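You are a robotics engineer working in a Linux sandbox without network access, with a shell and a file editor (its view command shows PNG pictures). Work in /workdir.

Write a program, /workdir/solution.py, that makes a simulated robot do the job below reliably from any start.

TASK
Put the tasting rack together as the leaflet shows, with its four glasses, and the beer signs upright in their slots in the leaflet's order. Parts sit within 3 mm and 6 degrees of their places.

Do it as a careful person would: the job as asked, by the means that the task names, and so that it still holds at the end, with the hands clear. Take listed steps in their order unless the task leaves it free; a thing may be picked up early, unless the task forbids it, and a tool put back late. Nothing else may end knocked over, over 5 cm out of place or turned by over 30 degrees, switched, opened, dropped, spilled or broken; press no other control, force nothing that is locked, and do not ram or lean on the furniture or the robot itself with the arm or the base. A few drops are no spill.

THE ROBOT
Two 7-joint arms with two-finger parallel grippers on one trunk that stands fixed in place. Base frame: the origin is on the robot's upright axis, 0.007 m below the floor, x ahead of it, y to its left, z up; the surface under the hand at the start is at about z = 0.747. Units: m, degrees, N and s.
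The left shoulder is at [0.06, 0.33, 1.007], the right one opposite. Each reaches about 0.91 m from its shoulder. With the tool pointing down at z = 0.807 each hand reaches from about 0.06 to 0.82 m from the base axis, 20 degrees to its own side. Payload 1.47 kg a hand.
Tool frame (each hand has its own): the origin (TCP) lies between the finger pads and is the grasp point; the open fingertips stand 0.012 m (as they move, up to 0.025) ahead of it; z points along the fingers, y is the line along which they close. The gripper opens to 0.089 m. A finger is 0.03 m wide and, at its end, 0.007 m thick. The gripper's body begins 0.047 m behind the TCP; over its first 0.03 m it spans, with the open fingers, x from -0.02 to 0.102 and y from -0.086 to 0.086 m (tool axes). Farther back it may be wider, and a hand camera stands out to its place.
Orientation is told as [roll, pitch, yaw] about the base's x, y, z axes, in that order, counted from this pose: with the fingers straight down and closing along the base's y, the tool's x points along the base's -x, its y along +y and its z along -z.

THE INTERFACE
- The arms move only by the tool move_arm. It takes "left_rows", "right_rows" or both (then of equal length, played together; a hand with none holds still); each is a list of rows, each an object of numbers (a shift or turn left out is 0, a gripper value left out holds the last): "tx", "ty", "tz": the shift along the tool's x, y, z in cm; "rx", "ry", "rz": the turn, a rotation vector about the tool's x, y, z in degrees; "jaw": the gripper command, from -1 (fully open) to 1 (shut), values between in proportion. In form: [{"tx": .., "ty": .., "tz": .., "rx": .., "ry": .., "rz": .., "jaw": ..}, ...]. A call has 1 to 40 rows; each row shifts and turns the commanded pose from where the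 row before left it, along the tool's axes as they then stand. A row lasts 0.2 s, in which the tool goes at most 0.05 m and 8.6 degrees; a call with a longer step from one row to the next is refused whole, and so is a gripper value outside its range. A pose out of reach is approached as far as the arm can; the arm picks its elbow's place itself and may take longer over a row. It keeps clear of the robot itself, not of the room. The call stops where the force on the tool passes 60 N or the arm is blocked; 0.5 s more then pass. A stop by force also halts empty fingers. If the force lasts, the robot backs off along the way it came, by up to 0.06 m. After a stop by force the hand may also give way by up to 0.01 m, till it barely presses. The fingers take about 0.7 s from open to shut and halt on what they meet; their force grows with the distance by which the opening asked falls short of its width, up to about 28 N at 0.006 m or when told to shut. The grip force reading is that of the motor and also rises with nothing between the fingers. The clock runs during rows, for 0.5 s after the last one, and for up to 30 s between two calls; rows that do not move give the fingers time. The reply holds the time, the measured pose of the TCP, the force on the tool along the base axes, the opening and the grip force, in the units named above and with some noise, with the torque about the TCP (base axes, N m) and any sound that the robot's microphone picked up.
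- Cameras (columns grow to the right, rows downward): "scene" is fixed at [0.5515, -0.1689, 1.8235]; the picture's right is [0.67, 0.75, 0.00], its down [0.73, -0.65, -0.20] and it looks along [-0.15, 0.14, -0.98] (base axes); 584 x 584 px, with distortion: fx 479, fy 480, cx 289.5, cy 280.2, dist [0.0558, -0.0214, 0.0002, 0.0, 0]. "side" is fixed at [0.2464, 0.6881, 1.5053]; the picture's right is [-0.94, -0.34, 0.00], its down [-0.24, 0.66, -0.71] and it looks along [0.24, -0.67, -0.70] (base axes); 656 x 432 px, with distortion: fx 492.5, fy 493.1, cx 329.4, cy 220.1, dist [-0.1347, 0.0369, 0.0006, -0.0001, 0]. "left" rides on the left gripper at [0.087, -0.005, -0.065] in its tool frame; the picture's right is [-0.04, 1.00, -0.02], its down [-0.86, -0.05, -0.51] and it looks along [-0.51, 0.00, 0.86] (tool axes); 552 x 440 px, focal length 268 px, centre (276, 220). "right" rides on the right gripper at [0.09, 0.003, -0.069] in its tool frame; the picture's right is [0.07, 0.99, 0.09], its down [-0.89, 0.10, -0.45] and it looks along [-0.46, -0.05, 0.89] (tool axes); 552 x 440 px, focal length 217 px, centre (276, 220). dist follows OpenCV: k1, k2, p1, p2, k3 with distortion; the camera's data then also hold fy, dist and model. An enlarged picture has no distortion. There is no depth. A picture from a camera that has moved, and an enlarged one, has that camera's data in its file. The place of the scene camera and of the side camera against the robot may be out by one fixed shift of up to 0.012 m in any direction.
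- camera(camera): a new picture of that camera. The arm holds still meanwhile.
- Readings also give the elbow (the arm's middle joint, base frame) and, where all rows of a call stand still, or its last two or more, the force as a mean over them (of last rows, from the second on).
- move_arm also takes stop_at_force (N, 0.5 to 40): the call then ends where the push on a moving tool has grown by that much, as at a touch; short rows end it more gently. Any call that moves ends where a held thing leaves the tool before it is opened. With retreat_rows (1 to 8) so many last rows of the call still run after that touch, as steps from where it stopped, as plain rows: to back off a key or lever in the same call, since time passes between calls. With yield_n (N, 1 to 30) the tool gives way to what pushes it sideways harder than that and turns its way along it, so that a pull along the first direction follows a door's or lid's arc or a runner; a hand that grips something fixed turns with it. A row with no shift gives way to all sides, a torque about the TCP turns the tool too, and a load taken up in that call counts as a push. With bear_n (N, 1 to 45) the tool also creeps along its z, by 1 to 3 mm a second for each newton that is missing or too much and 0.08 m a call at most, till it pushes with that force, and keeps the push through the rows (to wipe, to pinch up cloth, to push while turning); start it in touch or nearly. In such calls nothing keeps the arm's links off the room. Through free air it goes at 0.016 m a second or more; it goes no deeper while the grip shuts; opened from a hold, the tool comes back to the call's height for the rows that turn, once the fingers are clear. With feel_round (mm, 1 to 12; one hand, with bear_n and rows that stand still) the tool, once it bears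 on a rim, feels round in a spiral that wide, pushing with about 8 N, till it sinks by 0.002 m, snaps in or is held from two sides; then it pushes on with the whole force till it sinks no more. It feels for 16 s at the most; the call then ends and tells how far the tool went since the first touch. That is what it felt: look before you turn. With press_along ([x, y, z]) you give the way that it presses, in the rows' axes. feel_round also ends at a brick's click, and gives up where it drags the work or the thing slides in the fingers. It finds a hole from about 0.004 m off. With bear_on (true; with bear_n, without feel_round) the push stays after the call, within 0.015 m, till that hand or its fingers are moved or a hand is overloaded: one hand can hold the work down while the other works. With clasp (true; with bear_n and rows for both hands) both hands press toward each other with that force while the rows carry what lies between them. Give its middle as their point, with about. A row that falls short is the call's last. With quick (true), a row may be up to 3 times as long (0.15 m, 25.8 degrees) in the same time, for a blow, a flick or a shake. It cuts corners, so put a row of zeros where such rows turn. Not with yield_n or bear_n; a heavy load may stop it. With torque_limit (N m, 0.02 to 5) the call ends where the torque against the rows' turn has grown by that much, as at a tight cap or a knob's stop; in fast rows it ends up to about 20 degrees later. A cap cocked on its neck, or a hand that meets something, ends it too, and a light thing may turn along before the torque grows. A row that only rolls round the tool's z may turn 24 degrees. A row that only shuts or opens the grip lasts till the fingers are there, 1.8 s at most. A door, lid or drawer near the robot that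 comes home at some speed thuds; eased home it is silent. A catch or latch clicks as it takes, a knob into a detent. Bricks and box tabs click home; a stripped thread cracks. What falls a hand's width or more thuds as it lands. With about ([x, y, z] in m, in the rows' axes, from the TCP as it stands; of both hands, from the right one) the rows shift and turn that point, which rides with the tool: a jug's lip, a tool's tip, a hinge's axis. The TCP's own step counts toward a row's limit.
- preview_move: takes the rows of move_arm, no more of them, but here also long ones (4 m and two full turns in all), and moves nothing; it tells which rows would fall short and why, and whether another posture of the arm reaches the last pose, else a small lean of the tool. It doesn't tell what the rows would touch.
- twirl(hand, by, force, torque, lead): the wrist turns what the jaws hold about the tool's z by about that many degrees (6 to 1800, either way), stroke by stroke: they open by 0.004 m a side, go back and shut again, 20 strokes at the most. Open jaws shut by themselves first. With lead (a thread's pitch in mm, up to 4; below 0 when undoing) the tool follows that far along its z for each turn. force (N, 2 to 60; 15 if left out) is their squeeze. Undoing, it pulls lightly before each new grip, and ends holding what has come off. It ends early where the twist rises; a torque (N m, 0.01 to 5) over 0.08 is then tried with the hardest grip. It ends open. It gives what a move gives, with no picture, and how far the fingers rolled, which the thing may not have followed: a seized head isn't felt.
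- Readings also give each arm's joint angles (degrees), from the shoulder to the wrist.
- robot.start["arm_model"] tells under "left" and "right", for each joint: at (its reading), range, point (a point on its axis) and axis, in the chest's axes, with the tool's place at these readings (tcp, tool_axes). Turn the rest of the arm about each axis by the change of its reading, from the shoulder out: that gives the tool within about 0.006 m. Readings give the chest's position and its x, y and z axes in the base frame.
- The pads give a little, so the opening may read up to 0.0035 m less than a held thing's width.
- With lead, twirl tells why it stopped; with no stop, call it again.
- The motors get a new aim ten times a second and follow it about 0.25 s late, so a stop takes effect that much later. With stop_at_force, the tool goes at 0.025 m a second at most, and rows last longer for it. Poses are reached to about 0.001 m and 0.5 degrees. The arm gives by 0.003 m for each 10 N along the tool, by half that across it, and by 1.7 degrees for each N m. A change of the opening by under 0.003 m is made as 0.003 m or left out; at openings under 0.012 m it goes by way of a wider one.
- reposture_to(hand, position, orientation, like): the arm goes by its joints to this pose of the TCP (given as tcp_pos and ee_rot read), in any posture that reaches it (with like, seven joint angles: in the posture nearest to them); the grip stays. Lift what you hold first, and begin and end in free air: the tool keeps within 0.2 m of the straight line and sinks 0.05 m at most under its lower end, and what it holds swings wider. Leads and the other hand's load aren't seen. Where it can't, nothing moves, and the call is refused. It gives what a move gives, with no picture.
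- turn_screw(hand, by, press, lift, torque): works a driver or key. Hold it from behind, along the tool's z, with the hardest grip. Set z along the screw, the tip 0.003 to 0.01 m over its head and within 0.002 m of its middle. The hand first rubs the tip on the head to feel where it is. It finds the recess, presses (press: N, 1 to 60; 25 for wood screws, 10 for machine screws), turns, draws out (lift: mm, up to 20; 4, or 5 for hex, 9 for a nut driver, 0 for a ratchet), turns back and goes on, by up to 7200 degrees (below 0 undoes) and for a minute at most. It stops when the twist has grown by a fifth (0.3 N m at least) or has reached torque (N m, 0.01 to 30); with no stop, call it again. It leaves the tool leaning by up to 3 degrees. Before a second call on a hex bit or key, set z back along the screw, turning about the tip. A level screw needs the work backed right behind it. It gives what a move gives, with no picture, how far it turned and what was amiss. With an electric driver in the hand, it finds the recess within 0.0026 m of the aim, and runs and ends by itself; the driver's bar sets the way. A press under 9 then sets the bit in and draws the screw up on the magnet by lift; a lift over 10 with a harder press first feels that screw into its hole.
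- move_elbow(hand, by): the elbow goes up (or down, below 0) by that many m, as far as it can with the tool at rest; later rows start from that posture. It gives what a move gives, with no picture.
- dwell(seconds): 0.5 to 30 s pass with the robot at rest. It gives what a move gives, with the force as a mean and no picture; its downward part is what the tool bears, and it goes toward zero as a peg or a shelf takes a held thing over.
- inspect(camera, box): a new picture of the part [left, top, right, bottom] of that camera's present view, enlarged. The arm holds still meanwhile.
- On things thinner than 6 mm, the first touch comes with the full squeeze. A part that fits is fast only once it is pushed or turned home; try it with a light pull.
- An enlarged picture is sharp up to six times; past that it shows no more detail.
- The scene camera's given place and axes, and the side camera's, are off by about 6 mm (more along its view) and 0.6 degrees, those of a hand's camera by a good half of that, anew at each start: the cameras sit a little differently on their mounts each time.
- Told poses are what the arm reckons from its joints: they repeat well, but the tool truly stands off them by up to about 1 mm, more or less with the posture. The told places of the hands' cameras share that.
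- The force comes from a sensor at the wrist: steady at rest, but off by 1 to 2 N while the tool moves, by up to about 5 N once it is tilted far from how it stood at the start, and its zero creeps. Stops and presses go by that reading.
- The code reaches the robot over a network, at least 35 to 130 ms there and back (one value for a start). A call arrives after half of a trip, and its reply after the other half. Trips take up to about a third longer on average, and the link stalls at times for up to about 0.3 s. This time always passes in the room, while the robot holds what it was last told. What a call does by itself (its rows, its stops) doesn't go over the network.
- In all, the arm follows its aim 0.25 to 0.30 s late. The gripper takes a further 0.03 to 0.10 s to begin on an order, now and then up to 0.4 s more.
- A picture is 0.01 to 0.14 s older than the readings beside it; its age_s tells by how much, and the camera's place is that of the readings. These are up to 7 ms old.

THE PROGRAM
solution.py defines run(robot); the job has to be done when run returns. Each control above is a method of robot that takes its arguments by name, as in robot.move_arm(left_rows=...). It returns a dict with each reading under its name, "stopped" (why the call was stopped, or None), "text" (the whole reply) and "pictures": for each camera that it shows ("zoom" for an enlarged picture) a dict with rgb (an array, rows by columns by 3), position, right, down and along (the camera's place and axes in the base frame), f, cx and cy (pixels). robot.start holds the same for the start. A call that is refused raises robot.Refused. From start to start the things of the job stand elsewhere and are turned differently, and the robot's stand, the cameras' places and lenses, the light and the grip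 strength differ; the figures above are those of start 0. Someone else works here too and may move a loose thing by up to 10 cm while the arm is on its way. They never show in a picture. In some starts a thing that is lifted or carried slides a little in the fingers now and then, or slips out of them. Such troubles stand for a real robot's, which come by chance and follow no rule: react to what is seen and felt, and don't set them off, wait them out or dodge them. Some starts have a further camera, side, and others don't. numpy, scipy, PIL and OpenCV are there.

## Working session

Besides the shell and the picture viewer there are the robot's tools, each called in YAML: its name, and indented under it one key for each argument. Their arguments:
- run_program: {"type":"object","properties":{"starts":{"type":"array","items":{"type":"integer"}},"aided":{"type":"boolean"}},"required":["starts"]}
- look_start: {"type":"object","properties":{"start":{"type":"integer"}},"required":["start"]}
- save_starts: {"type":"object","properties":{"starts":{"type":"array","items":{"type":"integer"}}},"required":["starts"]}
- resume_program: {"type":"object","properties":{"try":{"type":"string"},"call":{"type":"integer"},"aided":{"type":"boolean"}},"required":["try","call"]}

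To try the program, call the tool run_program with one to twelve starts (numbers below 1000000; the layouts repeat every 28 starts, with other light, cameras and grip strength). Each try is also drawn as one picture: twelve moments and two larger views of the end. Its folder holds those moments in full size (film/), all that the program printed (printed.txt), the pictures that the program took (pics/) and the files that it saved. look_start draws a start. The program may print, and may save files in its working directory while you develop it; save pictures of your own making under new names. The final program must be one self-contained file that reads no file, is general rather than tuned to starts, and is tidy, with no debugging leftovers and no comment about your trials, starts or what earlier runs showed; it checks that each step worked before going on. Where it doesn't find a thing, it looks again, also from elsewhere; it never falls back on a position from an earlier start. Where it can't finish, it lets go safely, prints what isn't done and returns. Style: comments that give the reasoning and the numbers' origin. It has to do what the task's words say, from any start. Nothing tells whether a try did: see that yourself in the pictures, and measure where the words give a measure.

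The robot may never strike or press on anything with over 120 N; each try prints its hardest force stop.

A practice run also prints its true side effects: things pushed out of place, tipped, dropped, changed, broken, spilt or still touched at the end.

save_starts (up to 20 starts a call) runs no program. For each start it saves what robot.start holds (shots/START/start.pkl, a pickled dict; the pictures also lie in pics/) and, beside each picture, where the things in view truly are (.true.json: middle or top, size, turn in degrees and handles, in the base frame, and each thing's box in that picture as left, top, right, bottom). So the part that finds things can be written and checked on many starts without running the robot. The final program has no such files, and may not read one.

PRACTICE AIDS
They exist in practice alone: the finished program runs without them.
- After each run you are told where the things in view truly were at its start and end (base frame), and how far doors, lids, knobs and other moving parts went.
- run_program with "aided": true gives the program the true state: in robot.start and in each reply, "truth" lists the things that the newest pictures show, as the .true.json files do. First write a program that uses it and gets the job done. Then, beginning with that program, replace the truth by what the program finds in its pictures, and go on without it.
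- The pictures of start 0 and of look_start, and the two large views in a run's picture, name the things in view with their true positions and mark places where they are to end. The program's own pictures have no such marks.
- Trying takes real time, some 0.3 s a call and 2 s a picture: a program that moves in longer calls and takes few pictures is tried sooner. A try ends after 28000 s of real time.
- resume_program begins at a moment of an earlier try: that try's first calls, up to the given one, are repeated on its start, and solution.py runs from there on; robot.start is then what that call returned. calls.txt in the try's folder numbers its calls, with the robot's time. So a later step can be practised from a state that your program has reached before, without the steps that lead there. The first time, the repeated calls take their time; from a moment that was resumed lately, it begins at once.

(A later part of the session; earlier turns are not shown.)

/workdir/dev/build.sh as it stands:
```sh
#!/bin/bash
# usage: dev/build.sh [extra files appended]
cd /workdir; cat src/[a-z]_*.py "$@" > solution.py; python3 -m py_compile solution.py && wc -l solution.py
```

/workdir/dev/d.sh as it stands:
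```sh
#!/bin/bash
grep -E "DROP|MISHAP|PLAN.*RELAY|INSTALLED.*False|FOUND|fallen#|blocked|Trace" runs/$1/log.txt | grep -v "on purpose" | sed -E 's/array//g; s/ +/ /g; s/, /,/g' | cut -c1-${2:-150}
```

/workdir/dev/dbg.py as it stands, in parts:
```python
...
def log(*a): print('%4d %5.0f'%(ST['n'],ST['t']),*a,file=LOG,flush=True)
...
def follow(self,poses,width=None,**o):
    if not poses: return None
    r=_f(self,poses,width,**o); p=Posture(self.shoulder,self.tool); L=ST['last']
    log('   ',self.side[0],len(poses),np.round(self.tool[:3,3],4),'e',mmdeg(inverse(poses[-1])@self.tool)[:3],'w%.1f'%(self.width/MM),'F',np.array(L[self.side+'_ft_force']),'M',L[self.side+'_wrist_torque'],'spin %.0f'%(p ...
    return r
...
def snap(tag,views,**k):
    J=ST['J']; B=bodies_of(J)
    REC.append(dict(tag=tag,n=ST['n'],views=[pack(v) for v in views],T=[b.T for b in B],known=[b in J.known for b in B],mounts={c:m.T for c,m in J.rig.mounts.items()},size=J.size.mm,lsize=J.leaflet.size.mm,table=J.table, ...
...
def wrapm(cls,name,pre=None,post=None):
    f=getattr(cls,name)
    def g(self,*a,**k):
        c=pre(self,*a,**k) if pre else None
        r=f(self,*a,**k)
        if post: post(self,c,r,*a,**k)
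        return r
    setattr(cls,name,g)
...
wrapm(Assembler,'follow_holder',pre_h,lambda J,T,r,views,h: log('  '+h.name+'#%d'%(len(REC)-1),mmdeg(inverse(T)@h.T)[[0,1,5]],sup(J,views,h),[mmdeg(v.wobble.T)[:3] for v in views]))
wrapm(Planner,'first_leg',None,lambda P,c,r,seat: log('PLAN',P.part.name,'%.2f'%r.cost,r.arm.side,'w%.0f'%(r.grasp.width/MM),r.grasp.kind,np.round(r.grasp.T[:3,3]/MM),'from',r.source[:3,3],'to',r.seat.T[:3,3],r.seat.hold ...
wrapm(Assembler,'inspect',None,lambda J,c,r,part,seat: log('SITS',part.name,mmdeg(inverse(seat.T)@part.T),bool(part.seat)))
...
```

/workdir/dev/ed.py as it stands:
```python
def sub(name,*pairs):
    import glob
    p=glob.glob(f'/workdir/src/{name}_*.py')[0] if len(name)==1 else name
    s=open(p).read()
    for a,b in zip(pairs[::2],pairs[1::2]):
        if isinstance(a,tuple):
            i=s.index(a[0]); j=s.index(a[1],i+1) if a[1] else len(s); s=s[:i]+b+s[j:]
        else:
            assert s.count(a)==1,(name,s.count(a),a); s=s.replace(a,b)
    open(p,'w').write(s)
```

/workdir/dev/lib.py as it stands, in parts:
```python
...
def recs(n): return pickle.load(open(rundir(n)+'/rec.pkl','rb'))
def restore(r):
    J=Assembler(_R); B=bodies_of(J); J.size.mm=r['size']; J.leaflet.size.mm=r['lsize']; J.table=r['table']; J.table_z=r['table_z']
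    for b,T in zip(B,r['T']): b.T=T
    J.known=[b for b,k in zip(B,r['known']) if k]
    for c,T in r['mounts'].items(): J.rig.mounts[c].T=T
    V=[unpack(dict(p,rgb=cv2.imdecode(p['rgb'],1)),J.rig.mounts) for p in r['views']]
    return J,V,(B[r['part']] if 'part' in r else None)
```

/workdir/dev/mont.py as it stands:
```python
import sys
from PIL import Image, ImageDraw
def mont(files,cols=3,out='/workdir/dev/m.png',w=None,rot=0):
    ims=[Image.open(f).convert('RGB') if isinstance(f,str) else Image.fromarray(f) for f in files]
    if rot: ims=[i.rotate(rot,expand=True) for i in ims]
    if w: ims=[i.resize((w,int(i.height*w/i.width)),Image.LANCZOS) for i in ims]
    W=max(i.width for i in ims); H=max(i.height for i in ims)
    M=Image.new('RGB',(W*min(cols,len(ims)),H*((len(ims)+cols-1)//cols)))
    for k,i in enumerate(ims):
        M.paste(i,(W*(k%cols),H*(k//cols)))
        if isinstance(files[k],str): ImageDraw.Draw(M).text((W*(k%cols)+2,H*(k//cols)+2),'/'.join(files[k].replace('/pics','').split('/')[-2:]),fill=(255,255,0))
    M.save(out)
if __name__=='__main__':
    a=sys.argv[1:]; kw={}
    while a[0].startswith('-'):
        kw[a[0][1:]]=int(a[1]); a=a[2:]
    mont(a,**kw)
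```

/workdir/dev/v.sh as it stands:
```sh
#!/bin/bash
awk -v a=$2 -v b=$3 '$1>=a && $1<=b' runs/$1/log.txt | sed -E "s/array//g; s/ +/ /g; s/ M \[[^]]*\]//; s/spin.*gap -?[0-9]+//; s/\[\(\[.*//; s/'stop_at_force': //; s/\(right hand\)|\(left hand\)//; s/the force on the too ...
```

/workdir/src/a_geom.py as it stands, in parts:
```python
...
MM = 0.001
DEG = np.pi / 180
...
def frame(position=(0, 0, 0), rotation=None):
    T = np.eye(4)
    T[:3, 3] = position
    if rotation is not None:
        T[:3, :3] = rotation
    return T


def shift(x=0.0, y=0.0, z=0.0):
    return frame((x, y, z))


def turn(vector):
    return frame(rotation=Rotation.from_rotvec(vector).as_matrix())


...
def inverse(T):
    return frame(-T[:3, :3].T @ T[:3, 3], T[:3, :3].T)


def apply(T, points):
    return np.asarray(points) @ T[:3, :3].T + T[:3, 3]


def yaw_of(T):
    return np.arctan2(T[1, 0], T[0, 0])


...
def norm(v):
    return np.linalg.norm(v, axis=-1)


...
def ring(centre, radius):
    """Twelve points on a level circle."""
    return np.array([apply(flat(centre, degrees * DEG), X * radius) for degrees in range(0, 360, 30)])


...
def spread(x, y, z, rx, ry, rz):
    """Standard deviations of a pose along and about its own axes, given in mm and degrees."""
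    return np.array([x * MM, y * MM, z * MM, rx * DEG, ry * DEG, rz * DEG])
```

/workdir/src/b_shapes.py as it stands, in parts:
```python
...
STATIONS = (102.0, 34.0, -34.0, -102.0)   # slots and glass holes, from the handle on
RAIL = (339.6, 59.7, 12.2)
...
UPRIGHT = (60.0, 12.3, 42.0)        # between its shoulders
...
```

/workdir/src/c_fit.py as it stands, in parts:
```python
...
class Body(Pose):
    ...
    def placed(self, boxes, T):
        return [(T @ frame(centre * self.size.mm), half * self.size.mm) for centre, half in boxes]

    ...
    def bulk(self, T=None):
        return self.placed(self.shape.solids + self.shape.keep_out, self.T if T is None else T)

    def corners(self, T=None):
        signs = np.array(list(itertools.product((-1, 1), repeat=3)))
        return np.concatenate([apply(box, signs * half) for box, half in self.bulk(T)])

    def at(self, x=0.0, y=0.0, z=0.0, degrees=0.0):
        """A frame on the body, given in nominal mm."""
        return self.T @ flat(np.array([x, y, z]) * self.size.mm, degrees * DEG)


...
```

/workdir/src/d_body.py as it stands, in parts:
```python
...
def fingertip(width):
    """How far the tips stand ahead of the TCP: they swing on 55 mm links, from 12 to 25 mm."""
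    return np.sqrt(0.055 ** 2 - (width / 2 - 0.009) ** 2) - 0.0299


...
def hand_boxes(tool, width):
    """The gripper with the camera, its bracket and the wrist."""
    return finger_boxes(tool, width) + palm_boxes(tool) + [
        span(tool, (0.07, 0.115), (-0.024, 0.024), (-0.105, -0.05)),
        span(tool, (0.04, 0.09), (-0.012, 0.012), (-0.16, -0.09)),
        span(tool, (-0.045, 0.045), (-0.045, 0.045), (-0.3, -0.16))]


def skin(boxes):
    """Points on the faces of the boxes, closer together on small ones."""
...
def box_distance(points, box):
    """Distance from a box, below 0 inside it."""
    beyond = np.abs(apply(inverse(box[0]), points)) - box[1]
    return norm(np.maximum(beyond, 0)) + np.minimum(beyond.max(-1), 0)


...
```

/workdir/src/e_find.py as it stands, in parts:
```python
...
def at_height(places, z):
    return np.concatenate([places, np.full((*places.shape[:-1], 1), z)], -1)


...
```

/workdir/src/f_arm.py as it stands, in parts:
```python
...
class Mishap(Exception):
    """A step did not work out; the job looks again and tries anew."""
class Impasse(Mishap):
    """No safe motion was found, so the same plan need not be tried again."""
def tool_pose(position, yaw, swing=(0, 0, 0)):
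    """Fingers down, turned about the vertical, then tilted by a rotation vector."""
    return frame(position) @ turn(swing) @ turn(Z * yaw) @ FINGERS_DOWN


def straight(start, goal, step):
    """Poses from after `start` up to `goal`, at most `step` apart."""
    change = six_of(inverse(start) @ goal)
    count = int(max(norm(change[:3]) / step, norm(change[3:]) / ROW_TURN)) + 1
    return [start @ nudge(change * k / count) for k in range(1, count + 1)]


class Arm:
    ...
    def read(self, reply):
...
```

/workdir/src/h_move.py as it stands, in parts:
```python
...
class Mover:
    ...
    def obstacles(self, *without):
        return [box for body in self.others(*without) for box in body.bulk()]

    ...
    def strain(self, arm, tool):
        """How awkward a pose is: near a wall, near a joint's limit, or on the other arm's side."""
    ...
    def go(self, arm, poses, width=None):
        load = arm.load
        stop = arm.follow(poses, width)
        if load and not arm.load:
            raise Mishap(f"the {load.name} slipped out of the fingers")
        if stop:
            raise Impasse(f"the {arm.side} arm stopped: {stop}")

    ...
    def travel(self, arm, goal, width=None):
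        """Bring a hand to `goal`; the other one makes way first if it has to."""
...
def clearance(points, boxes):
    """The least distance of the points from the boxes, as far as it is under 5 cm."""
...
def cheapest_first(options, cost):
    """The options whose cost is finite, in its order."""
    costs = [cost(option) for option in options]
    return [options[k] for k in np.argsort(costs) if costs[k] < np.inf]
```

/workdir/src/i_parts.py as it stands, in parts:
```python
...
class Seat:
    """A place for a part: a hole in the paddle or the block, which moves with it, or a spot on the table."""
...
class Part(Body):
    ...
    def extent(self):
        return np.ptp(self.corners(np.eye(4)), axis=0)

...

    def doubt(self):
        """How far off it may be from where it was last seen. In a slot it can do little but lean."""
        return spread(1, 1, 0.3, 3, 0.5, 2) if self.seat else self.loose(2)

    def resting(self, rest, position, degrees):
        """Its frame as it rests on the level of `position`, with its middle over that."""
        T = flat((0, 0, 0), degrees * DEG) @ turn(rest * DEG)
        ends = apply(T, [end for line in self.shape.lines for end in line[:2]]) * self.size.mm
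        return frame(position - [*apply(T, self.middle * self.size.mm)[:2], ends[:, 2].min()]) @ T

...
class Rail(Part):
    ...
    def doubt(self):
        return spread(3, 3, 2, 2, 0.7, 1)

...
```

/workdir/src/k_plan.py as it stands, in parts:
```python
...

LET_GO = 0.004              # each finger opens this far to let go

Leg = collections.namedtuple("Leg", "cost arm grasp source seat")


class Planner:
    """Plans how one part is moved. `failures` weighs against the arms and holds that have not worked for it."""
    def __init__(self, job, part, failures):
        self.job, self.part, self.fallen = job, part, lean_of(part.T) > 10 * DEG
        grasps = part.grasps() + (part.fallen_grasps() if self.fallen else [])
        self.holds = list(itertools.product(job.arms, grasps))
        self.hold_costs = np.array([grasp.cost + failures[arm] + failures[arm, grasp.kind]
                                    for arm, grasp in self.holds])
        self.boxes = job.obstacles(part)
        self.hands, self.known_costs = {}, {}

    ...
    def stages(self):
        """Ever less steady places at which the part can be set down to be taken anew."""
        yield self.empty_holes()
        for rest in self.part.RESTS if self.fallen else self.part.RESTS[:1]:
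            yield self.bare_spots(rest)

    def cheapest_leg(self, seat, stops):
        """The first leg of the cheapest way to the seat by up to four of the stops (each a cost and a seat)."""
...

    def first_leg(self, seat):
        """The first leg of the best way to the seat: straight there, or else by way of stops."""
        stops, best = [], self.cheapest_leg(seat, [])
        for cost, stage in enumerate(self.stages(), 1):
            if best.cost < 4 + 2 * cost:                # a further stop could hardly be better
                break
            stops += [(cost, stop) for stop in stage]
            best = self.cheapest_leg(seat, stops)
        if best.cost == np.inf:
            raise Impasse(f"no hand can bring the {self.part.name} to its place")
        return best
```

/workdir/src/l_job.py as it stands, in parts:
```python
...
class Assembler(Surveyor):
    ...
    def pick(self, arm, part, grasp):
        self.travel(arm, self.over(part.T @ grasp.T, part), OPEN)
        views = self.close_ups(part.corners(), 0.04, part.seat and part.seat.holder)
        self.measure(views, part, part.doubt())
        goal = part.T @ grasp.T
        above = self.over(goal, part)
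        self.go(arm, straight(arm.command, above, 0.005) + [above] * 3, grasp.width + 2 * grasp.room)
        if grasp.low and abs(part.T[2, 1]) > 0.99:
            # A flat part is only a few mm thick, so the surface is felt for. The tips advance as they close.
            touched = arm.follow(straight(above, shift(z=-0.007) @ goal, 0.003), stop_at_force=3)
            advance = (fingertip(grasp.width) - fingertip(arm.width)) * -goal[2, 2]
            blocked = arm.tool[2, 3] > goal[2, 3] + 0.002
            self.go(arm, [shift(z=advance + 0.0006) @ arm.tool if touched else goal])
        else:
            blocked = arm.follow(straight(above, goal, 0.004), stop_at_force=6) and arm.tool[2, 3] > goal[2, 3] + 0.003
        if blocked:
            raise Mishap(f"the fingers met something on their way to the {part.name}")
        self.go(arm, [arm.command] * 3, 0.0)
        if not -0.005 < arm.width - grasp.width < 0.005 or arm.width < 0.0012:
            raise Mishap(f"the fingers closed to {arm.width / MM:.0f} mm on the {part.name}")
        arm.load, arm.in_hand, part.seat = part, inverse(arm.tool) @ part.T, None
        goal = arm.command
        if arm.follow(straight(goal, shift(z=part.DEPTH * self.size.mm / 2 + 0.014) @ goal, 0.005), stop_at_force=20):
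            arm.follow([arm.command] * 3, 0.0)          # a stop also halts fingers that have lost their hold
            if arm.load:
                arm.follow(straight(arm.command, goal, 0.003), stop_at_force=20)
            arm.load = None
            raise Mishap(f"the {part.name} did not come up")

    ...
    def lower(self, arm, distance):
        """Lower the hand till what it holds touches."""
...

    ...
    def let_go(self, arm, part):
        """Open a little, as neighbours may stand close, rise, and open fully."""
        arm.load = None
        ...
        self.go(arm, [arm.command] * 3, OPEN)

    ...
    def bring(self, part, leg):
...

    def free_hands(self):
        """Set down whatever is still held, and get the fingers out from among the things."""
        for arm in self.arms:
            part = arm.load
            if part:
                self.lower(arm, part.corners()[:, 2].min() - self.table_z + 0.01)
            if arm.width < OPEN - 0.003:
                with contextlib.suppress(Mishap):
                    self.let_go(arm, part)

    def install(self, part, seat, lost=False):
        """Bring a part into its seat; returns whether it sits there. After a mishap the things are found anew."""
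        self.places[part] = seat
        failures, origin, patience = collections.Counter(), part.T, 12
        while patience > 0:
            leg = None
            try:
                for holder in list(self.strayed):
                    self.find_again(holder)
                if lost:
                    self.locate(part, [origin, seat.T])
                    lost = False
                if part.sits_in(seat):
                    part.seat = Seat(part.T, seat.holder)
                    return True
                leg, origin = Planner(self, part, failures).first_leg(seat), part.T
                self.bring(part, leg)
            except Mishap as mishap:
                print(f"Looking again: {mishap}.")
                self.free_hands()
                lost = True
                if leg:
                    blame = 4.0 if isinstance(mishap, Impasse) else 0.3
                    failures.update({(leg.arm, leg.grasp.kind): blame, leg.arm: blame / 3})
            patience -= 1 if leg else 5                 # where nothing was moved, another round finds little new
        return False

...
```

```bash
cd /workdir && python3 - <<'E'
exec(open('dev/ed.py').read())
sub('k',
'''Leg = collections.namedtuple("Leg", "cost arm grasp source seat")
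''','''# How the hand may lean to reach under the rail: degrees about the tool's x and y.
LEANS = [(0, 0)] + [(0, side * tilt) for tilt in (15, 30, 45) for side in (-1, 1)] + [
    (side * tilt, 0) for tilt in (20, 35, 50) for side in (-1, 1)]

Leg = collections.namedtuple("Leg", "cost arm grasp source seat")
''',
'''        self.boxes = job.obstacles(part)
        self.hands''','''        # Hands and parts come and go from above, so they have to stay out of the space under the rail.
        self.roofed = [] if part is job.rail else job.rail.space_below()
        self.boxes = job.obstacles(part) + self.roofed
        self.hands''',
('''    def first_leg(self, seat):''',None),
'''    def first_leg(self, seat):
        """The first leg of the best way to the seat: straight there, or else by way of stops. None if there is none."""
        if clearance(skin(self.part.bulk()), self.roofed) < 0.002 and self.lies_low():
            return None
        stops, best = [], self.cheapest_leg(seat, [])
        for cost, stage in enumerate(self.stages(), 1):
            if best.cost < 4 + 2 * cost:                # a further stop could hardly be better
                break
            stops += [(cost, stop) for stop in stage]
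            best = self.cheapest_leg(seat, stops)
        return best if best.cost < np.inf else None

    def lies_low(self):
        """Whether it is a flat part that has fallen to below the rail's level, as against onto it or into a hole."""
        return (self.fallen and isinstance(self.part, FlatPart)
                and self.part.corners().mean(0)[2] < self.job.rail.T[2, 3] - 0.015)

    def slides(self):
        """The level shifts by which a lying part gains room without running into anything; the best first."""
        points = skin(self.part.bulk())
        floor = points[:, 2].min() + 0.004
        higher = [(T, half) for T, half in self.job.obstacles(self.part) if T[2, 3] + np.abs(T[2, :3]) @ half > floor]
        least, room = min(clearance(points, higher), 0.003) - MM, clearance(points, higher + self.roofed)

        def cost(way):
            free = all(clearance(points + share * way, higher) > least for share in np.linspace(0.2, 1, 5))
            on_table = box_distance(at_height((points + way)[:, :2], self.job.table_z), self.job.table).max() < 0
            gain = min(clearance(points + way, higher + self.roofed), 0.03) - room
            return 0.1 * norm(way) - gain if free and on_table and gain > 0.004 else np.inf

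        return cheapest_first([way for length in (0.02, 0.035, 0.05) for way in ring(0 * Z, length)
                               @ self.job.paddle.T[:3, :3].T], cost)

    def presses(self):
        """The arms and poses that put the shut fingers' lowest edge just over the part's face; the best first."""
        part, options = self.part, []
        face = np.sign(part.T[2, 1]) * part.extent()[1] / 2 / part.size.mm
        for x, z, degrees, lean in itertools.product((0, -15, 15), (0, -8, 8, -15, 15), range(0, 360, 30), LEANS):
            tool = tool_pose(part.at(x, face, part.middle[2] + z)[:3, 3] + 0.005 * Z,
                             yaw_of(self.job.paddle.T) + degrees * DEG) @ turn(np.r_[lean, 0] * DEG)
            tool = tool @ shift(*np.sign(tool[2, :2].round(3)) * (0.013, 0.006), -fingertip(0))
            options += [(arm, tool, np.hypot(x, z) / 15 + norm(lean) / 45) for arm in self.job.arms]
        return [option[:2] for option in cheapest_first(options, lambda option: self.job.strain(*option[:2]) + option[2])]

    def stroke(self):
        """How to slide a part that no hand can take into the open: an arm, its pose over the part, and a shift."""
        hand, boxes = skin(hand_boxes(np.eye(4), 0.0)), self.job.obstacles(self.part)

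        def fits(tool):
            """The hand gets there and away along its fingers, from a pose that is open to above."""
            return (clearance(apply(tool, hand) - 0.002 * Z, boxes) > 0.003
                    and clearance(apply(tool @ DRAWN_BACK, hand), self.boxes) > 0.005)

        if self.fallen and isinstance(self.part, FlatPart):
            presses = list(itertools.islice((press for press in self.presses() if fits(press[1])), 60))
            for way, (arm, tool) in itertools.product(self.slides(), presses):
                end = frame(way) @ tool
                if fits(frame(way / 2) @ tool) and fits(end) and self.job.strain(arm, end @ DRAWN_BACK) < np.inf:
                    return arm, tool, way
        raise Impasse(f"no hand can bring the {self.part.name} to its place")
''',
'''LET_GO = 0.004              # each finger opens this far to let go
''','''LET_GO = 0.004              # each finger opens this far to let go
DRAWN_BACK = shift(z=-0.07)  # takes leaning fingers out from under the rail
''')
sub('l',
'''            blocked = arm.tool[2, 3] > goal[2, 3] + 0.002
''','''            blocked = arm.tool[2, 3] > goal[2, 3] + 0.006   # the corners of leaning fingers touch up to 4 mm early
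''',
'''    def free_hands(self):''','''    def slide(self, part, arm, tool, way):
        """Draw a lying part along under the fingertips, which grip it better than the wood under it does."""
        self.travel(arm, tool @ DRAWN_BACK, 0.0)
        if not arm.follow(straight(arm.command, tool, 0.005), stop_at_force=5):
            self.lower(arm, 0.012)
            pressed = shift(z=-0.0012) @ arm.command    # the arm gives by that much under about 4 N
            arm.follow([pressed] * 2 + straight(pressed, frame(way) @ pressed, 0.003), stop_at_force=15)
            part.T = shift(*(arm.tool - pressed)[:2, 3]) @ part.T
        self.go(arm, straight(arm.command, arm.command @ DRAWN_BACK, 0.01))
        self.let_go(arm, part)

    def free_hands(self):''',
'''            leg = None
            try:''','''            leg, waste = None, 5                        # where nothing was moved, another round finds little new
            try:''',
'''                leg, origin = Planner(self, part, failures).first_leg(seat), part.T
                self.bring(part, leg)
''','''                planner, origin = Planner(self, part, failures), part.T
                leg = planner.first_leg(seat)
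                if leg:
                    waste = 1
                    self.bring(part, leg)
                else:
                    self.slide(part, *planner.stroke())
                    waste, lost = 1, True
''',
'''            patience -= 1 if leg else 5                 # where nothing was moved, another round finds little new
''','''            patience -= waste
''')
E
cat > dev/under.py <<'E'

# practice only: with all signs in, take one out again and let it fall toward the rail
wrapm(Planner,'stroke',None,lambda P,c,r: log('STROKE',r[0].side,'axis',np.round(P.job.paddle.T[:3,:3].T@r[1][:3,2],2),'y',np.round(P.job.paddle.T[:3,:3].T@r[1][:3,1],2),'way',np.round(P.job.paddle.T[:3,:3].T@r[2]/MM)))
wrapm(Planner,'first_leg',lambda P,s: P.fallen and (snap('plan',[],part=P.part),log('LIES#%d'%(len(REC)-1),np.round(apply(inverse(P.job.paddle.T),P.part.corners().mean(0))/P.job.size.mm),np.round(P.part.T[2,:3],1))))
_ia=Assembler.install_all
def install_all(J,places):
    places=list(places); _ia(J,places)
    if places[0][0].name!='sign': return
    rng=np.random.default_rng(int(J.paddle.T[0,3]*1e7))
    for k in rng.permutation(4):
        p,seat=places[k]
        try:
            leg=Planner(J,p,collections.Counter()).first_leg(seat); arm=leg.arm; p.T=leg.source
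            J.pick(arm,p,leg.grasp)
            d=np.array([rng.uniform(-4,4),rng.uniform(3,7),rng.uniform(8,30)])*MM
            T=J.paddle.T@frame(d)@inverse(J.paddle.T)@p.T
            T=frame(T[:3,3])@turn(J.paddle.T[:3,:3]@np.array([-9,rng.uniform(-6,6),rng.uniform(-5,5)])*DEG)@frame(rotation=T[:3,:3])
            while clearance(skin(hand_boxes(T@inverse(arm.in_hand),arm.width+0.014)),J.obstacles(p))<0.002: T=shift(z=0.002)@T
            J.go(arm,straight(arm.command,T@inverse(arm.in_hand),0.005)); arm.load=None
            J.go(arm,[arm.command]*3,arm.width+0.014)
            log('DROP',k,np.round(d/MM))
        except Mishap: pass
        J.free_hands()
        r=J.install(p,seat,lost=True); log('INSTALLED',r); print('installed',r)
    raise Mishap('end of the drop test')
Assembler.install_all=install_all
E
sed -i "s/lambda P,c,r,seat: log('PLAN'/lambda P,c,r,seat: r and log('PLAN'/" dev/dbg.py
sed -i 's/DROP|MISHAP/DROP|LIES|STROKE|MISHAP/; s/|FOUND|fallen#//' dev/d.sh
dev/build.sh dev/dbg.py dev/under.py >/dev/null; python3 - <<'E'
exec(open('/workdir/dev/ed.py').read())
sub('i','''    def doubt(self):
        return spread(3, 3, 2, 2, 0.7, 1)
''','''    def doubt(self):
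        return spread(3, 3, 2, 2, 0.7, 1)

    def space_below(self):
        """What it roofs over, as far down as the uprights reach."""
        half = np.array([*RAIL[:2], UPRIGHT[2]]) / 2
        return self.placed([(-Z * (RAIL[2] + half[2]), half)], self.T)
''')
E
grep -n "def at_height" -A4 src/*.py; grep -n "def table_box" -A32 src/e_find.py
cat > dev/t24.py <<'E'
exec(open('/workdir/dev/lib.py').read())
# a sign lying flat at various depths under the rail
for run in sys.argv[1:]:
    R=recs(run); r=[r for r in R if r['tag']=='measure' and 7<=r['part']<=10][-1]
    J,V,_=restore(r); out=[]
    for k,y in ((1,-13),(3,-5),(2,8),(1,20),(0,35),(2,-45)):
        p=J.signs[k]; T0=p.T
        p.T=p.resting(-90*X,J.paddle.at(STATIONS[k]+3,y)[:3,3],yaw_of(J.paddle.T)/DEG+8)
        t=time.time(); P=Planner(J,p,collections.Counter()); leg=P.first_leg(Seat(T0,J.paddle))
        if leg: out.append('%d: leg %s'%(y,leg.grasp.kind))
        else:
            try:
                a,tool,way=P.stroke(); Rm=J.paddle.T[:3,:3].T
                out.append('%d: %s ax%s way%s s%.1f'%(y,a.side[0],np.round(Rm@tool[:3,2],1)[:2],np.round(Rm@way/MM)[:2],J.strain(a,tool)))
            except Impasse: out.append('%d: NONE'%y)
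        out[-1]+=' %.0fs'%(time.time()-t); p.T=T0
    print(run,round(yaw_of(J.paddle.T)/DEG),' | '.join(out))
E
python3 dev/t24.py 32_283 32_287 30_88 30_90
```

```text
src/e_find.py:13:def at_height(places, z):
src/e_find.py-14-    return np.concatenate([places, np.full((*places.shape[:-1], 1), z)], -1)
src/e_find.py-15-
src/e_find.py-16-
src/e_find.py-17-def from_above(view, z):
145:def table_box(views, z):
146-    """A tall box over the table's top. The room's walls may begin right at its edges."""
147-    votes = 0
148-    for view in views:
149-        colour, seen = from_above(view, z)
150-        plain = (np.abs(colour[..., 0] - colour[..., 2]) < 0.2) & (colour.mean(-1) > -0.6)
151-        votes += seen * np.where(plain, 2, -1)          # a shadow in one picture does not end the table
152-    # The rectangle with the most table and the least else wins; what no picture shows counts a little against.
153-    worth, results = np.sign(votes).ravel() - 0.03, []
154-    for yaw in np.arange(-25, 25, 0.5) * DEG:
155-        cells = np.rint(GROUND.reshape(-1, 2) @ turn(Z * yaw)[:2, :2] / CELL).astype(int).T
156-        limits = np.array([(0.35, 0.65), (-0.3, 0.3)]) / CELL
157-        for axis in (0, 1, 0, 1):
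158-            within = (cells[1 - axis] > limits[1 - axis, 0]) & (cells[1 - axis] < limits[1 - axis, 1])
159-            total = np.cumsum(np.bincount(cells[axis] - cells[axis].min(), worth * within))
160-            last = (total - np.minimum.accumulate(total)).argmax()
161-            first = total[:last + 1].argmin()
162-            limits[axis] = np.array([first, last]) + cells[axis].min() + 0.5
163-        results.append((total[last] - total[first], span(flat(Z * z, yaw), *limits * CELL, (-2, 2))))
164-    return best_of(results)[1]
165-
166-
167-def scan(view, body, shifts):
168-    """How well the picture's edges match the body after each of these small shifts.
169-
170-    Returns the summed match and the share of the outline that is in sight.
171-    """
172-    bare = copy.copy(view)
173-    bare.screens, bare.extent, bare.centre = [], view.extent + 400, view.centre + 200
174-    points, _, normals, *_ = outline(bare, body, piece=7)
175-    if len(points) < 8:
176-        return np.zeros(len(shifts)), np.zeros(len(shifts))
177-    some = slice(None, None, len(points) // 64 + 1)
32_283 -99 -13: l ax[0. 0.] way[ -0. -50.] s0.0 4s | -5: l ax[-0.4  0.7] way[ -0. -50.] s0.0 4s | 8: r ax[-0.   0.8] way[ -0. -50.] s0.8 4s | 20: NONE 5s | 35: NONE 5s | -45: leg (270, 90, 0) 21s
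32_287 -80 -13: l ax[-0.4  0.7] way[ -0. -50.] s0.0 5s | -5: r ax[-0.   0.8] way[ -0. -50.] s1.3 4s | 8: NONE 5s | 20: NONE 5s | 35: NONE 5s | -45: NONE 24s
30_88 -97 -13: l ax[0. 0.] way[ -0. -50.] s0.0 4s | -5: NONE 5s | 8: r ax[0.  0.8] way[ -0. -50.] s2.3 5s | 20: NONE 5s | 35: NONE 5s | -45: leg (270, 126, 0) 20s
30_90 -89 -13: l ax[-0.4  0.7] way[ -0. -50.] s0.0 4s | -5: r ax[0.  0.8] way[ -0. -50.] s2.9 4s | 8: r ax[0.  0.8] way[ -0. -50.] s0.9 4s | 20: NONE 5s | 35: NONE 5s | -45: leg (270, 90, 0) 21s
```

```bash
cd /workdir && dev/build.sh dev/dbg.py dev/under.py
```

```text
2744 solution.py
```

run_program:
  starts: [283,281]
  aided: true

```text
start 283: the program ran to its end; ended at 1021 s after 480 calls; force stops 0; side effects: none; picture: runs/034_start283/film.png
truly, at the start (base frame, m): tasting paddle middle [0.512, 0.086, 0.751], turned -100.0 degrees; rack upright middle [0.509, -0.377, 0.782], turned 100.0 degrees; rack upright middle [0.615, -0.359, 0.782], turned 100.0 degrees; glass rail middle [0.643, 0.06, 0.76], turned 82.0 degrees; tasting glass middle [0.47, 0.426, 0.79], turned -142.0 degrees; tasting glass middle [0.666, 0.393, 0.79], turned -121.0 degrees; tasting glass middle [0.799, 0.213, 0.79], turned 56.0 degrees; tasting glass middle [0.866, 0.368, 0.79], turned -154.0 degrees; yellow beer sign middle [0.63, -0.27, 0.773], turned 100.0 degrees; green beer sign middle [0.465, -0.298, 0.773], turned 100.0 degrees; red beer sign middle [0.52, -0.288, 0.773], turned -80.0 degrees; black beer sign middle [0.575, -0.279, 0.773], turned -80.0 degrees; slotted block middle [0.554, -0.321, 0.751], turned -80.0 degrees; wooden rest middle [0.654, 0.043, 0.747], turned -87.0 degrees; rack leaflet middle [0.861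, -0.075, 0.885], turned -96.0 degrees
truly, at the end (base frame, m): tasting paddle middle [0.511, 0.086, 0.751], turned -100.0 degrees; rack upright middle [0.566, 0.28, 0.782], turned -100.0 degrees; rack upright middle [0.514, -0.029, 0.782], turned 80.0 degrees; glass rail middle [0.54, 0.126, 0.81], turned 80.0 degrees; tasting glass middle [0.47, 0.426, 0.79], turned -142.0 degrees; tasting glass middle [0.666, 0.393, 0.79], turned -121.0 degrees; tasting glass middle [0.799, 0.213, 0.79], turned 56.0 degrees; tasting glass middle [0.866, 0.368, 0.79], turned -154.0 degrees; yellow beer sign middle [0.498, 0.24, 0.773], turned 81.0 degrees; green beer sign middle [0.487, 0.17, 0.773], turned 80.0 degrees; red beer sign middle [0.475, 0.1, 0.773], turned -100.0 degrees; black beer sign middle [0.463, 0.03, 0.773], turned -100.0 degrees; wooden rest middle [0.654, 0.043, 0.747], turned -87.0 degrees; slotted block middle [0.554, -0.321, 0.751], turned -81.0 degrees; rack leaflet middle [0.861, -0.075, 0.885], turned -96.0 degrees
installed True
Looking again: the sign slipped out of the fingers.
installed True
installed True
installed True
Giving up: end of the drop test.
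Not in place: glass, glass, glass, glass.
BAD brgy u[(0.5), (0.5)] r[(0.5)] s[(1.0), (0.6), (0.3), (0.6)] g[(337.2), (292.4), (259.3), (196.7)]

start 281: the program ran to its end; ended at 909 s after 435 calls; force stops 0; side effects: none; picture: runs/034_start281/film.png
truly, at the start (base frame, m): tasting paddle middle [0.45, 0.063, 0.749], turned 81.0 degrees; rack upright middle [0.385, -0.348, 0.779], turned 86.0 degrees; rack upright middle [0.487, -0.355, 0.779], turned 86.0 degrees; glass rail middle [0.579, 0.124, 0.758], turned 107.0 degrees; tasting glass middle [0.287, 0.117, 0.787], turned -171.0 degrees; tasting glass middle [0.489, 0.472, 0.787], turned 28.0 degrees; tasting glass middle [0.391, 0.385, 0.787], turned 105.0 degrees; tasting glass middle [0.632, 0.336, 0.787], turned -2.0 degrees; red beer sign middle [0.416, -0.268, 0.771], turned 86.0 degrees; green beer sign middle [0.363, -0.264, 0.771], turned 86.0 degrees; yellow beer sign middle [0.521, -0.276, 0.771], turned -94.0 degrees; black beer sign middle [0.468, -0.272, 0.771], turned -94.0 degrees; wooden rest middle [0.577, 0.102, 0.746], turned -99.0 degrees; slotted block middle [0.439, -0.306, 0.749], turned -94.0 degrees
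truly, at the end (base frame, m): tasting paddle middle [0.451, 0.065, 0.749], turned 81.0 degrees; rack upright middle [0.4, -0.119, 0.779], turned 81.0 degrees; rack upright middle [0.448, 0.175, 0.779], turned 81.0 degrees; glass rail middle [0.424, 0.028, 0.805], turned 81.0 degrees; tasting glass middle [0.287, 0.117, 0.787], turned -171.0 degrees; tasting glass middle [0.489, 0.472, 0.787], turned 28.0 degrees; tasting glass middle [0.391, 0.385, 0.787], turned 105.0 degrees; tasting glass middle [0.632, 0.336, 0.787], turned -2.0 degrees; red beer sign middle [0.465, -0.081, 0.771], turned 80.0 degrees; green beer sign middle [0.476, -0.015, 0.771], turned 80.0 degrees; yellow beer sign middle [0.464, 0.006, 0.782], turned 140.0 degrees; black beer sign middle [0.512, 0.133, 0.761], turned -95.0 degrees; rack leaflet middle [0.777, -0.019, 0.867], turned -85.0 degrees; wooden rest middle [0.577, 0.102, 0.746], turned -99.0 degrees; slotted block middle [0.439, -0.306, 0.749], turned -94.0 degrees
Looking again: the right arm stopped: it ended elsewhere.
installed True
installed True
Looking again: no hand can bring the sign to its place.
Looking again: the left arm stopped: it ended elsewhere.
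Looking again: the left arm stopped: it ended elsewhere.
installed False
Looking again: no hand can bring the sign to its place.
Looking again: no hand can bring the sign to its place.
Looking again: no hand can bring the sign to its place.
installed False
Giving up: end of the drop test.
Not in place: sign, sign, glass, glass, glass, glass.
BAD b/90y/90gr u[(0.2), (0.2)] r[(0.6)] s[(23.2), (52.2), (1.5), (1.3)] g[(154.7), (154.0), (180.5), (224.7)]
```

```bash
cd /workdir && dev/d.sh 034_start283; echo; dev/d.sh 034_start281
```

```text
 189 363 DROP 0 [ 4. 5. 17.]
 217 392 LIES#69 [-100. -48. 3.] [-0. 1. 0.]
 246 471 DROP 1 [-3. 5. 18.]
 273 517 LIES#85 [-33. -16. 3.] [-0. 1. -0.]
 273 517 STROKE left axis [ 0. 0. -1.] y [ 1. -0. 0.] way [ -0. -35. 0.]
 285 545 LIES#87 [-33. -46. 3.] [-0. 1. -0.]
 285 545 PLAN sign 16.49 left w49 (90,90,0) [ 0. 21. 13.] from [0.464 0.172 0.763] to [ 0.361 -0.103 0.744] None RELAY
 301 609 LIES#90 [ 252. -104. -16.] [-0. 1. 0.]
 312 635 MISHAP the sign slipped out of the fingers
 328 653 LIES#95 [249. -82. -16.] [-0. 1. -0.]
 357 728 DROP 3 [ 2. 4. 12.]
 386 766 LIES#111 [103. -17. 3.] [-0. 1. -0.]
 386 766 STROKE left axis [ 0. 0. -1.] y [ 1. -0. 0.] way [ 25. -43. 0.]
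 399 805 LIES#113 [124. -55. 2.] [-0. 1. 0.]
 399 805 PLAN sign 16.16 left w49 (90,90,0) [ 0. 21. 13.] from [0.429 0.013 0.763] to [0.698 0.289 0.744] None RELAY
 413 862 LIES#116 [-168. 148. -17.] [-0. 1. 0.]
 413 862 PLAN sign 16.15 left w49 (90,90,0) [ 0. 21. 13.] from [0.699 0.288 0.743] to [0.587 0.471 0.744] None RELAY
 428 925 LIES#119 [-343. 0. -16.] [-0. 1. -0.]
 460 999 MISHAP the sign did not come up
 477 1018 MISHAP end of the drop test

 177 333 DROP 2 [ 1. 4. 14.]
 204 365 LIES#69 [-53. -10. 2.] [-0. 1. 0.]
 204 365 STROKE right axis [ 0. 0.57 -0.82] y [0. 0.82 0.57] way [ 25. -43. 0.]
 212 399 MISHAP the right arm stopped: it ended elsewhere
 214 401 MISHAP the right arm stopped: it ended elsewhere
 217 404 LIES#71 [-34. -47. 3.] [-0. 1. -0.]
 217 404 PLAN sign 16.09 right w47 (270,-108,0) [ 0. 24. 5.] from [ 0.497 -0.019 0.76 ] to [ 0.579 -0.165 0.742] None RELAY
 232 462 LIES#74 [-158. -155. -16.] [ 0. 1. -0.]
 258 514 MISHAP the sign did not come up
 276 539 DROP 0 [ 3. 6. 21.]
 306 587 LIES#97 [24. 27. 20.] [ 0.3 -0.7 0.7]
 306 587 MISHAP no hand can bring the sign to its place
 332 631 LIES#106 [98. -6. 2.] [-0. -1. -0.]
 332 631 STROKE left axis [-0. 0.57 -0.82] y [-0. 0.82 0.57] way [ 25. -43. 0.]
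 339 657 MISHAP the left arm stopped: it ended elsewhere
 341 659 MISHAP the left arm stopped: it ended elsewhere
 359 686 LIES#113 [104. -17. 2.] [-0. -1. -0.]
 359 686 STROKE left axis [-0. 0.57 -0.82] y [ 0. -0.82 -0.57] way [ 25. -43. 0.]
 367 710 MISHAP the left arm stopped: it ended elsewhere
 369 713 MISHAP the left arm stopped: it ended elsewhere
 369 713 INSTALLED False
 378 728 DROP 1 [-2. 4. 24.]
 428 818 LIES#132 [-15. -22. 24.] [-1. -0. 0.]
 428 818 MISHAP no hand can bring the sign to its place
 430 818 LIES#134 [-15. -22. 24.] [-1. -0. -0.]
 430 818 MISHAP no hand can bring the sign to its place
 432 818 LIES#136 [-15. -22. 24.] [-1. -0. -0.]
 432 818 MISHAP no hand can bring the sign to its place
 432 818 INSTALLED False
 432 818 MISHAP end of the drop test
```

```bash
cd /workdir && dev/v.sh 034_start283 246 286 150; echo; dev/v.sh 034_start281 204 216 170;  echo; dev/v.sh 034_start281 276 341 150 | grep -v " [lr] [0-9]* \[.*\] *$"; P=runs/034_start281/pics; python3 dev/mont.py -cols 4 -w 380 $(ls $P/*zoom.png | tail -12 | head -8)
```

```text
 246 471 l 3 [0.499 0.17 0.845] e [ 0.1 -0.3 0. ] w18.8 F [ 0.3 0.6 -0.1]  
 246 471 DROP 1 [-3. 5. 18.]
 247 473 l 3 [0.499 0.17 0.845] e [ 0.1 -0.2 0. ] w28.9 F [0.1 0.6 0. ]  
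 248 475 l 6 [0.506 0.17 0.899] e [ 0.6 -0.2 0.4] w28.9 F [0.3 0.9 0.1]  
 249 476 l 3 [0.506 0.169 0.899] e [-0.1 -0.1 0.6] w88.3 F [0.2 0.9 0.1]  
 251 476 guess#77 0.51 [0.504 0.172 0.795] [ 0.07 -0.42 0.9 ] lr [ 1.8 7.7 43.7]
 253 476 guess#78 0.38 [0.495 0.173 0.796] [ 0.01 -0.06 1. ] lr [-12.2 9. 46.3]
 256 476 guess#79 0.46 [0.49 0.167 0.77 ] [ 0. -0.09 1. ] lrs [-17.2 2.5 20. ]
 257 482 l 7 [0.542 0.259 0.941] e [ 0.6 -0.3 0. ] w88.3 F [0.3 0.7 0. ]  
 258 484 r 6 [0.518 0.075 0.941] e [-0.4 0.1 0. ] w88.7 F [0.3 0.5 0.5]  
 261 484 fallen#80 0.14
 262 490 l 13 [0.385 0.329 0.931] e [-1.1 -0.2 -0.4] w88.3 F [0.2 0.6 0.1]  
 264 500 r 41 [0.292 0.053 0.961] e [ 0.5 -0.2 -0.2] w88.7 F [0.4 0.8 0.6]  
 267 500 resting#81 [0.526 0.188 0.76 ] 2
 268 508 repost r [ 58.805 -3.716 -0. 122.086 -0.097 61.682 -151.129] [ 45.1 -3.8 13.5 122.2 0.9 61.6 -151.9] [0.292 0.053 0.961]
 270 508 guess#82 0.93 [0.521 0.163 0.763] [-0. 1. 0.] lr [ 0.2 0.4 -0.2]
 270 508 FOUND sign [0.521 0.163 0.763] [-0. 1. 0.] [ 0.2 0.4 -0.2]
 271 517 l 35 [0.4 0.25 1.021] e [-0.3 0.2 -0.1] w88.3 F [0.2 0.8 0. ]  
 273 517 lettering#83 -1.5289461981004706
 273 517 lettering#84 -0.678748827905262
 273 517 LIES#85 [-33. -16. 3.] [-0. 1. -0.]
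 273 517 STROKE left axis [ 0. 0. -1.] y [ 1. -0. 0.] way [ -0. -35. 0.]
 274 524 repost l [ 32.945 -26.222 -16.352 131.97 -7.547 73.578 -82.966] [ 32.2 -26.2 -15.8 132.1 -7.3 73.4 -83.2] [0.4 0.25 1.021]
 275 525 repost l [ 13.289 -25.011 -0. 132.084 -0.104 73.035 -90.004] [ 14. -25.1 -0.6 132.2 -0.4 73. -89.7] [0.4 0.25 1.021]
 276 529 l 16 [0.493 0.167 0.866] e [ 0.5 -0.2 0. ] w0.0 F [ 0. 0.7 -0.1]  
 277 532 l 14 [0.492 0.167 0.796] e [-0.2 -0.1 -0.1] w0.0 F [0. 0.8 0. ]  {5} 
 278 534 l 5 [0.493 0.167 0.79 ] e [ 0.3 -0.1 -6.4] w0.0 F [0. 0.8 0.3]  {3} stopped in row 5 : changed by as much as was asked; the commanded pose no
 279 537 l 14 [0.459 0.172 0.79 ] e [ 0.3 0.1 -1.1] w0.0 F [0.7 0.4 2.6]  {15} 
 280 540 l 7 [0.458 0.172 0.859] e [-0.8 0.4 0.5] w0.0 F [ 0. 0.9 -0.3]  
 281 541 l 3 [0.458 0.172 0.859] e [ 0.5 -0.3 0.4] w10.1 F [-0.1 0.8 -0.1]  
 282 543 l 6 [0.458 0.172 0.914] e [-0.2 -0.3 0.1] w10.1 F [ 0.1 0.8 -0.2]  
 283 545 l 3 [0.458 0.172 0.914] e [-0.1 -0.2 0.1] w88.7 F [ 0.1 0.8 -0.1]  
 285 545 guess#86 0.92 [0.464 0.172 0.763] [-0. 1. -0.] lr [ 0.2 -0.4 -0.1]
 285 545 FOUND sign [0.464 0.172 0.763] [-0. 1. -0.] [ 0.2 -0.4 -0.1]
 285 545 LIES#87 [-33. -46. 3.] [-0. 1. -0.]
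 285 545 PLAN sign 16.49 left w49 (90, 90, 0) [ 0. 21. 13.] from [0.464 0.172 0.763] to [ 0.361 -0.103 0.744] None RELAY

 204 365 lettering#67 -0.8022770561998773
 204 365 lettering#68 -1.7926054702901602
 204 365 LIES#69 [-53. -10. 2.] [-0. 1. 0.]
 204 365 STROKE right axis [ 0. 0.57 -0.82] y [0. 0.82 0.57] way [ 25. -43. 0.]
 205 381 l 5 [0.623 0.092 0.96 ] e [-0.3 -0.4 -0.3] w88.7 F [ 0.3 0.3 -0.2]  
 206 384 r 12 [ 0.501 -0.039 0.848] e [-0.1 0.3 0.4] w0.0 F [-0.2 -1.8 0.5]  
 207 387 r 14 [ 0.462 -0.032 0.791] e [-0.5 0.1 -0.4] w0.0 F [-0.1 -1.6 0.4]  {5} 
 208 389 r 5 [ 0.462 -0.032 0.786] e [-0.1 3.6 -5.8] w0.0 F [-0.1 -1.6 0.8]  {3} stopped in row 5 : changed by as much as was asked; the commanded pose now lies on the ro
 209 394 r 19 [ 0.509 -0.015 0.785] e [0.4 0.1 0.2] w0.0 F [-0.2 -1.3 0.8]  {15} 
 210 396 r 7 [ 0.548 -0.021 0.842] e [-0. 0. -0.2] w0.0 F [-0.1 -1.4 0.2]  
 211 397 r 3 [ 0.548 -0.021 0.842] e [-0.1 0.1 -0.2] w10.0 F [-0.2 -1.4 0.3]  
 212 399 r 6 [ 0.568 -0.024 0.879] e [-0. -0.4 11.4] w10.0 F [ 0. -1.3 0.4]  it ended elsewhere 
 212 399 MISHAP the right arm stopped: it ended elsewhere
 213 400 r 3 [ 0.568 -0.025 0.879] e [ 0.9 -0.5 0.4] w20.1 F [ 0.2 -1.4 0.3]  
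 214 401 r 6 [ 0.569 -0.026 0.882] e [ 1.2 -4.9 50.6] w20.1 F [ 0.1 -1.2 0.5]  it ended elsewhere 
 214 401 MISHAP the right arm stopped: it ended elsewhere
 215 404 r 8 [ 0.491 -0.013 0.959] e [0.3 0.4 0.4] w88.7 F [ 0.3 0.1 -0.2]  

 276 539 DROP 0 [ 3. 6. 21.]
 282 550 guess#87 0.38 [0.488 0.121 0.8 ] [0.03 0.18 0.98] lr [20.1 4.4 50.7]
 284 550 guess#88 0.36 [0.489 0.122 0.801] [0.06 0.21 0.98] lr [20.2 5.7 51.5]
 287 550 guess#89 0.44 [0.497 0.116 0.76 ] [0.02 0.14 0.99] lrs [32.7 -1.9 11.1]
 290 550 fallen#90 0.14
 295 567 resting#91 [0.406 0.024 0.758] 0
 296 574 repost r [ 55.197 -5.723 -0. 127.938 -0.12 57.587 -124.817] [ 54.9 -5.7 0.3 128. -0.1 57.6 -124.9] [0.306 0.024 0.94 ]
 299 574 resting#92 [0.406 0.068 0.739] 1
 302 574 guess#93 0.82 [0.413 0.046 0.785] [-0.25 -0.69 -0.68] lrs [-64.7 -2.7 6. ]
 302 574 FOUND sign [0.413 0.046 0.785] [-0.2 -0.7 -0.7] [-64.7 -2.7 6. ]
 306 587 lettering#94 -0.009170180386304596
 306 587 lettering#95 -0.0
 306 587 lettering#96 -0.0
 306 587 LIES#97 [24. 27. 20.] [ 0.3 -0.7 0.7]
 306 587 MISHAP no hand can bring the sign to its place
 309 587 guess#98 0.58 [0.43 0.054 0.769] [ 0.27 -0.69 0.68] lrs [-65. -0.5 6.3]
 314 604 guess#99 0.28 [0.431 0.054 0.77 ] [ 0.23 -0.69 0.68] lrs [-64. 0.1 7.1]
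 315 606 repost r [ 8.354 13.484 -0. 91.457 0.212 75.157 -0.078] [ 8.4 13.5 -0.1 91.5 0.2 75.1 -0.2] [ 0.6 -0.25 1.019]
 318 606 guess#100 0.26 [0.428 0.054 0.768] [ 0.32 -0.67 0.67] lrs [-66. 0. 5.5]
 323 616 fallen#101 0.14
 327 624 resting#102 [0.462 0.132 0.758] 2
 329 624 guess#103 0.88 [0.477 0.117 0.759] [ 0. -1. -0.] lr [-0.9 0.6 -1.7]
 329 624 FOUND sign [0.477 0.117 0.759] [ 0. -1. -0.] [-0.9 0.6 -1.7]
 332 631 lettering#104 1.6086608098526394
 332 631 lettering#105 0.35357189745007533
 332 631 LIES#106 [98. -6. 2.] [-0. -1. -0.]
 332 631 STROKE left axis [-0. 0.57 -0.82] y [-0. 0.82 0.57] way [ 25. -43. 0.]
 334 646 l 15 [0.489 0.116 0.79 ] e [ 0. -0.1 -0.3] w0.0 F [ 0.7 -0.3 0.3]  {5} 
 335 647 l 4 [0.489 0.116 0.786] e [ 0.3 4. -6.3] w0.0 F [ 0.7 -0.4 1. ]  {3} stopped in row 4 : changed by as much as was asked; the commanded pose n
 336 652 l 19 [0.537 0.134 0.785] e [-0.7 -0.2 -1. ] w0.0 F [ 0.3 -0.6 0.3]  {15} 
 339 657 l 6 [0.587 0.126 0.863] e [-0.1 -3.1 30.3] w10.0 F [ 0.3 -0.3 -0.1]  it ended elsewhere 
 339 657 MISHAP the left arm stopped: it ended elsewhere
 341 659 l 6 [0.587 0.126 0.865] e [-0.4 -4.4 51.7] w20.1 F [ 0.5 -0.2 -0.1]  it ended elsewhere 
 341 659 MISHAP the left arm stopped: it ended elsewhere
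```

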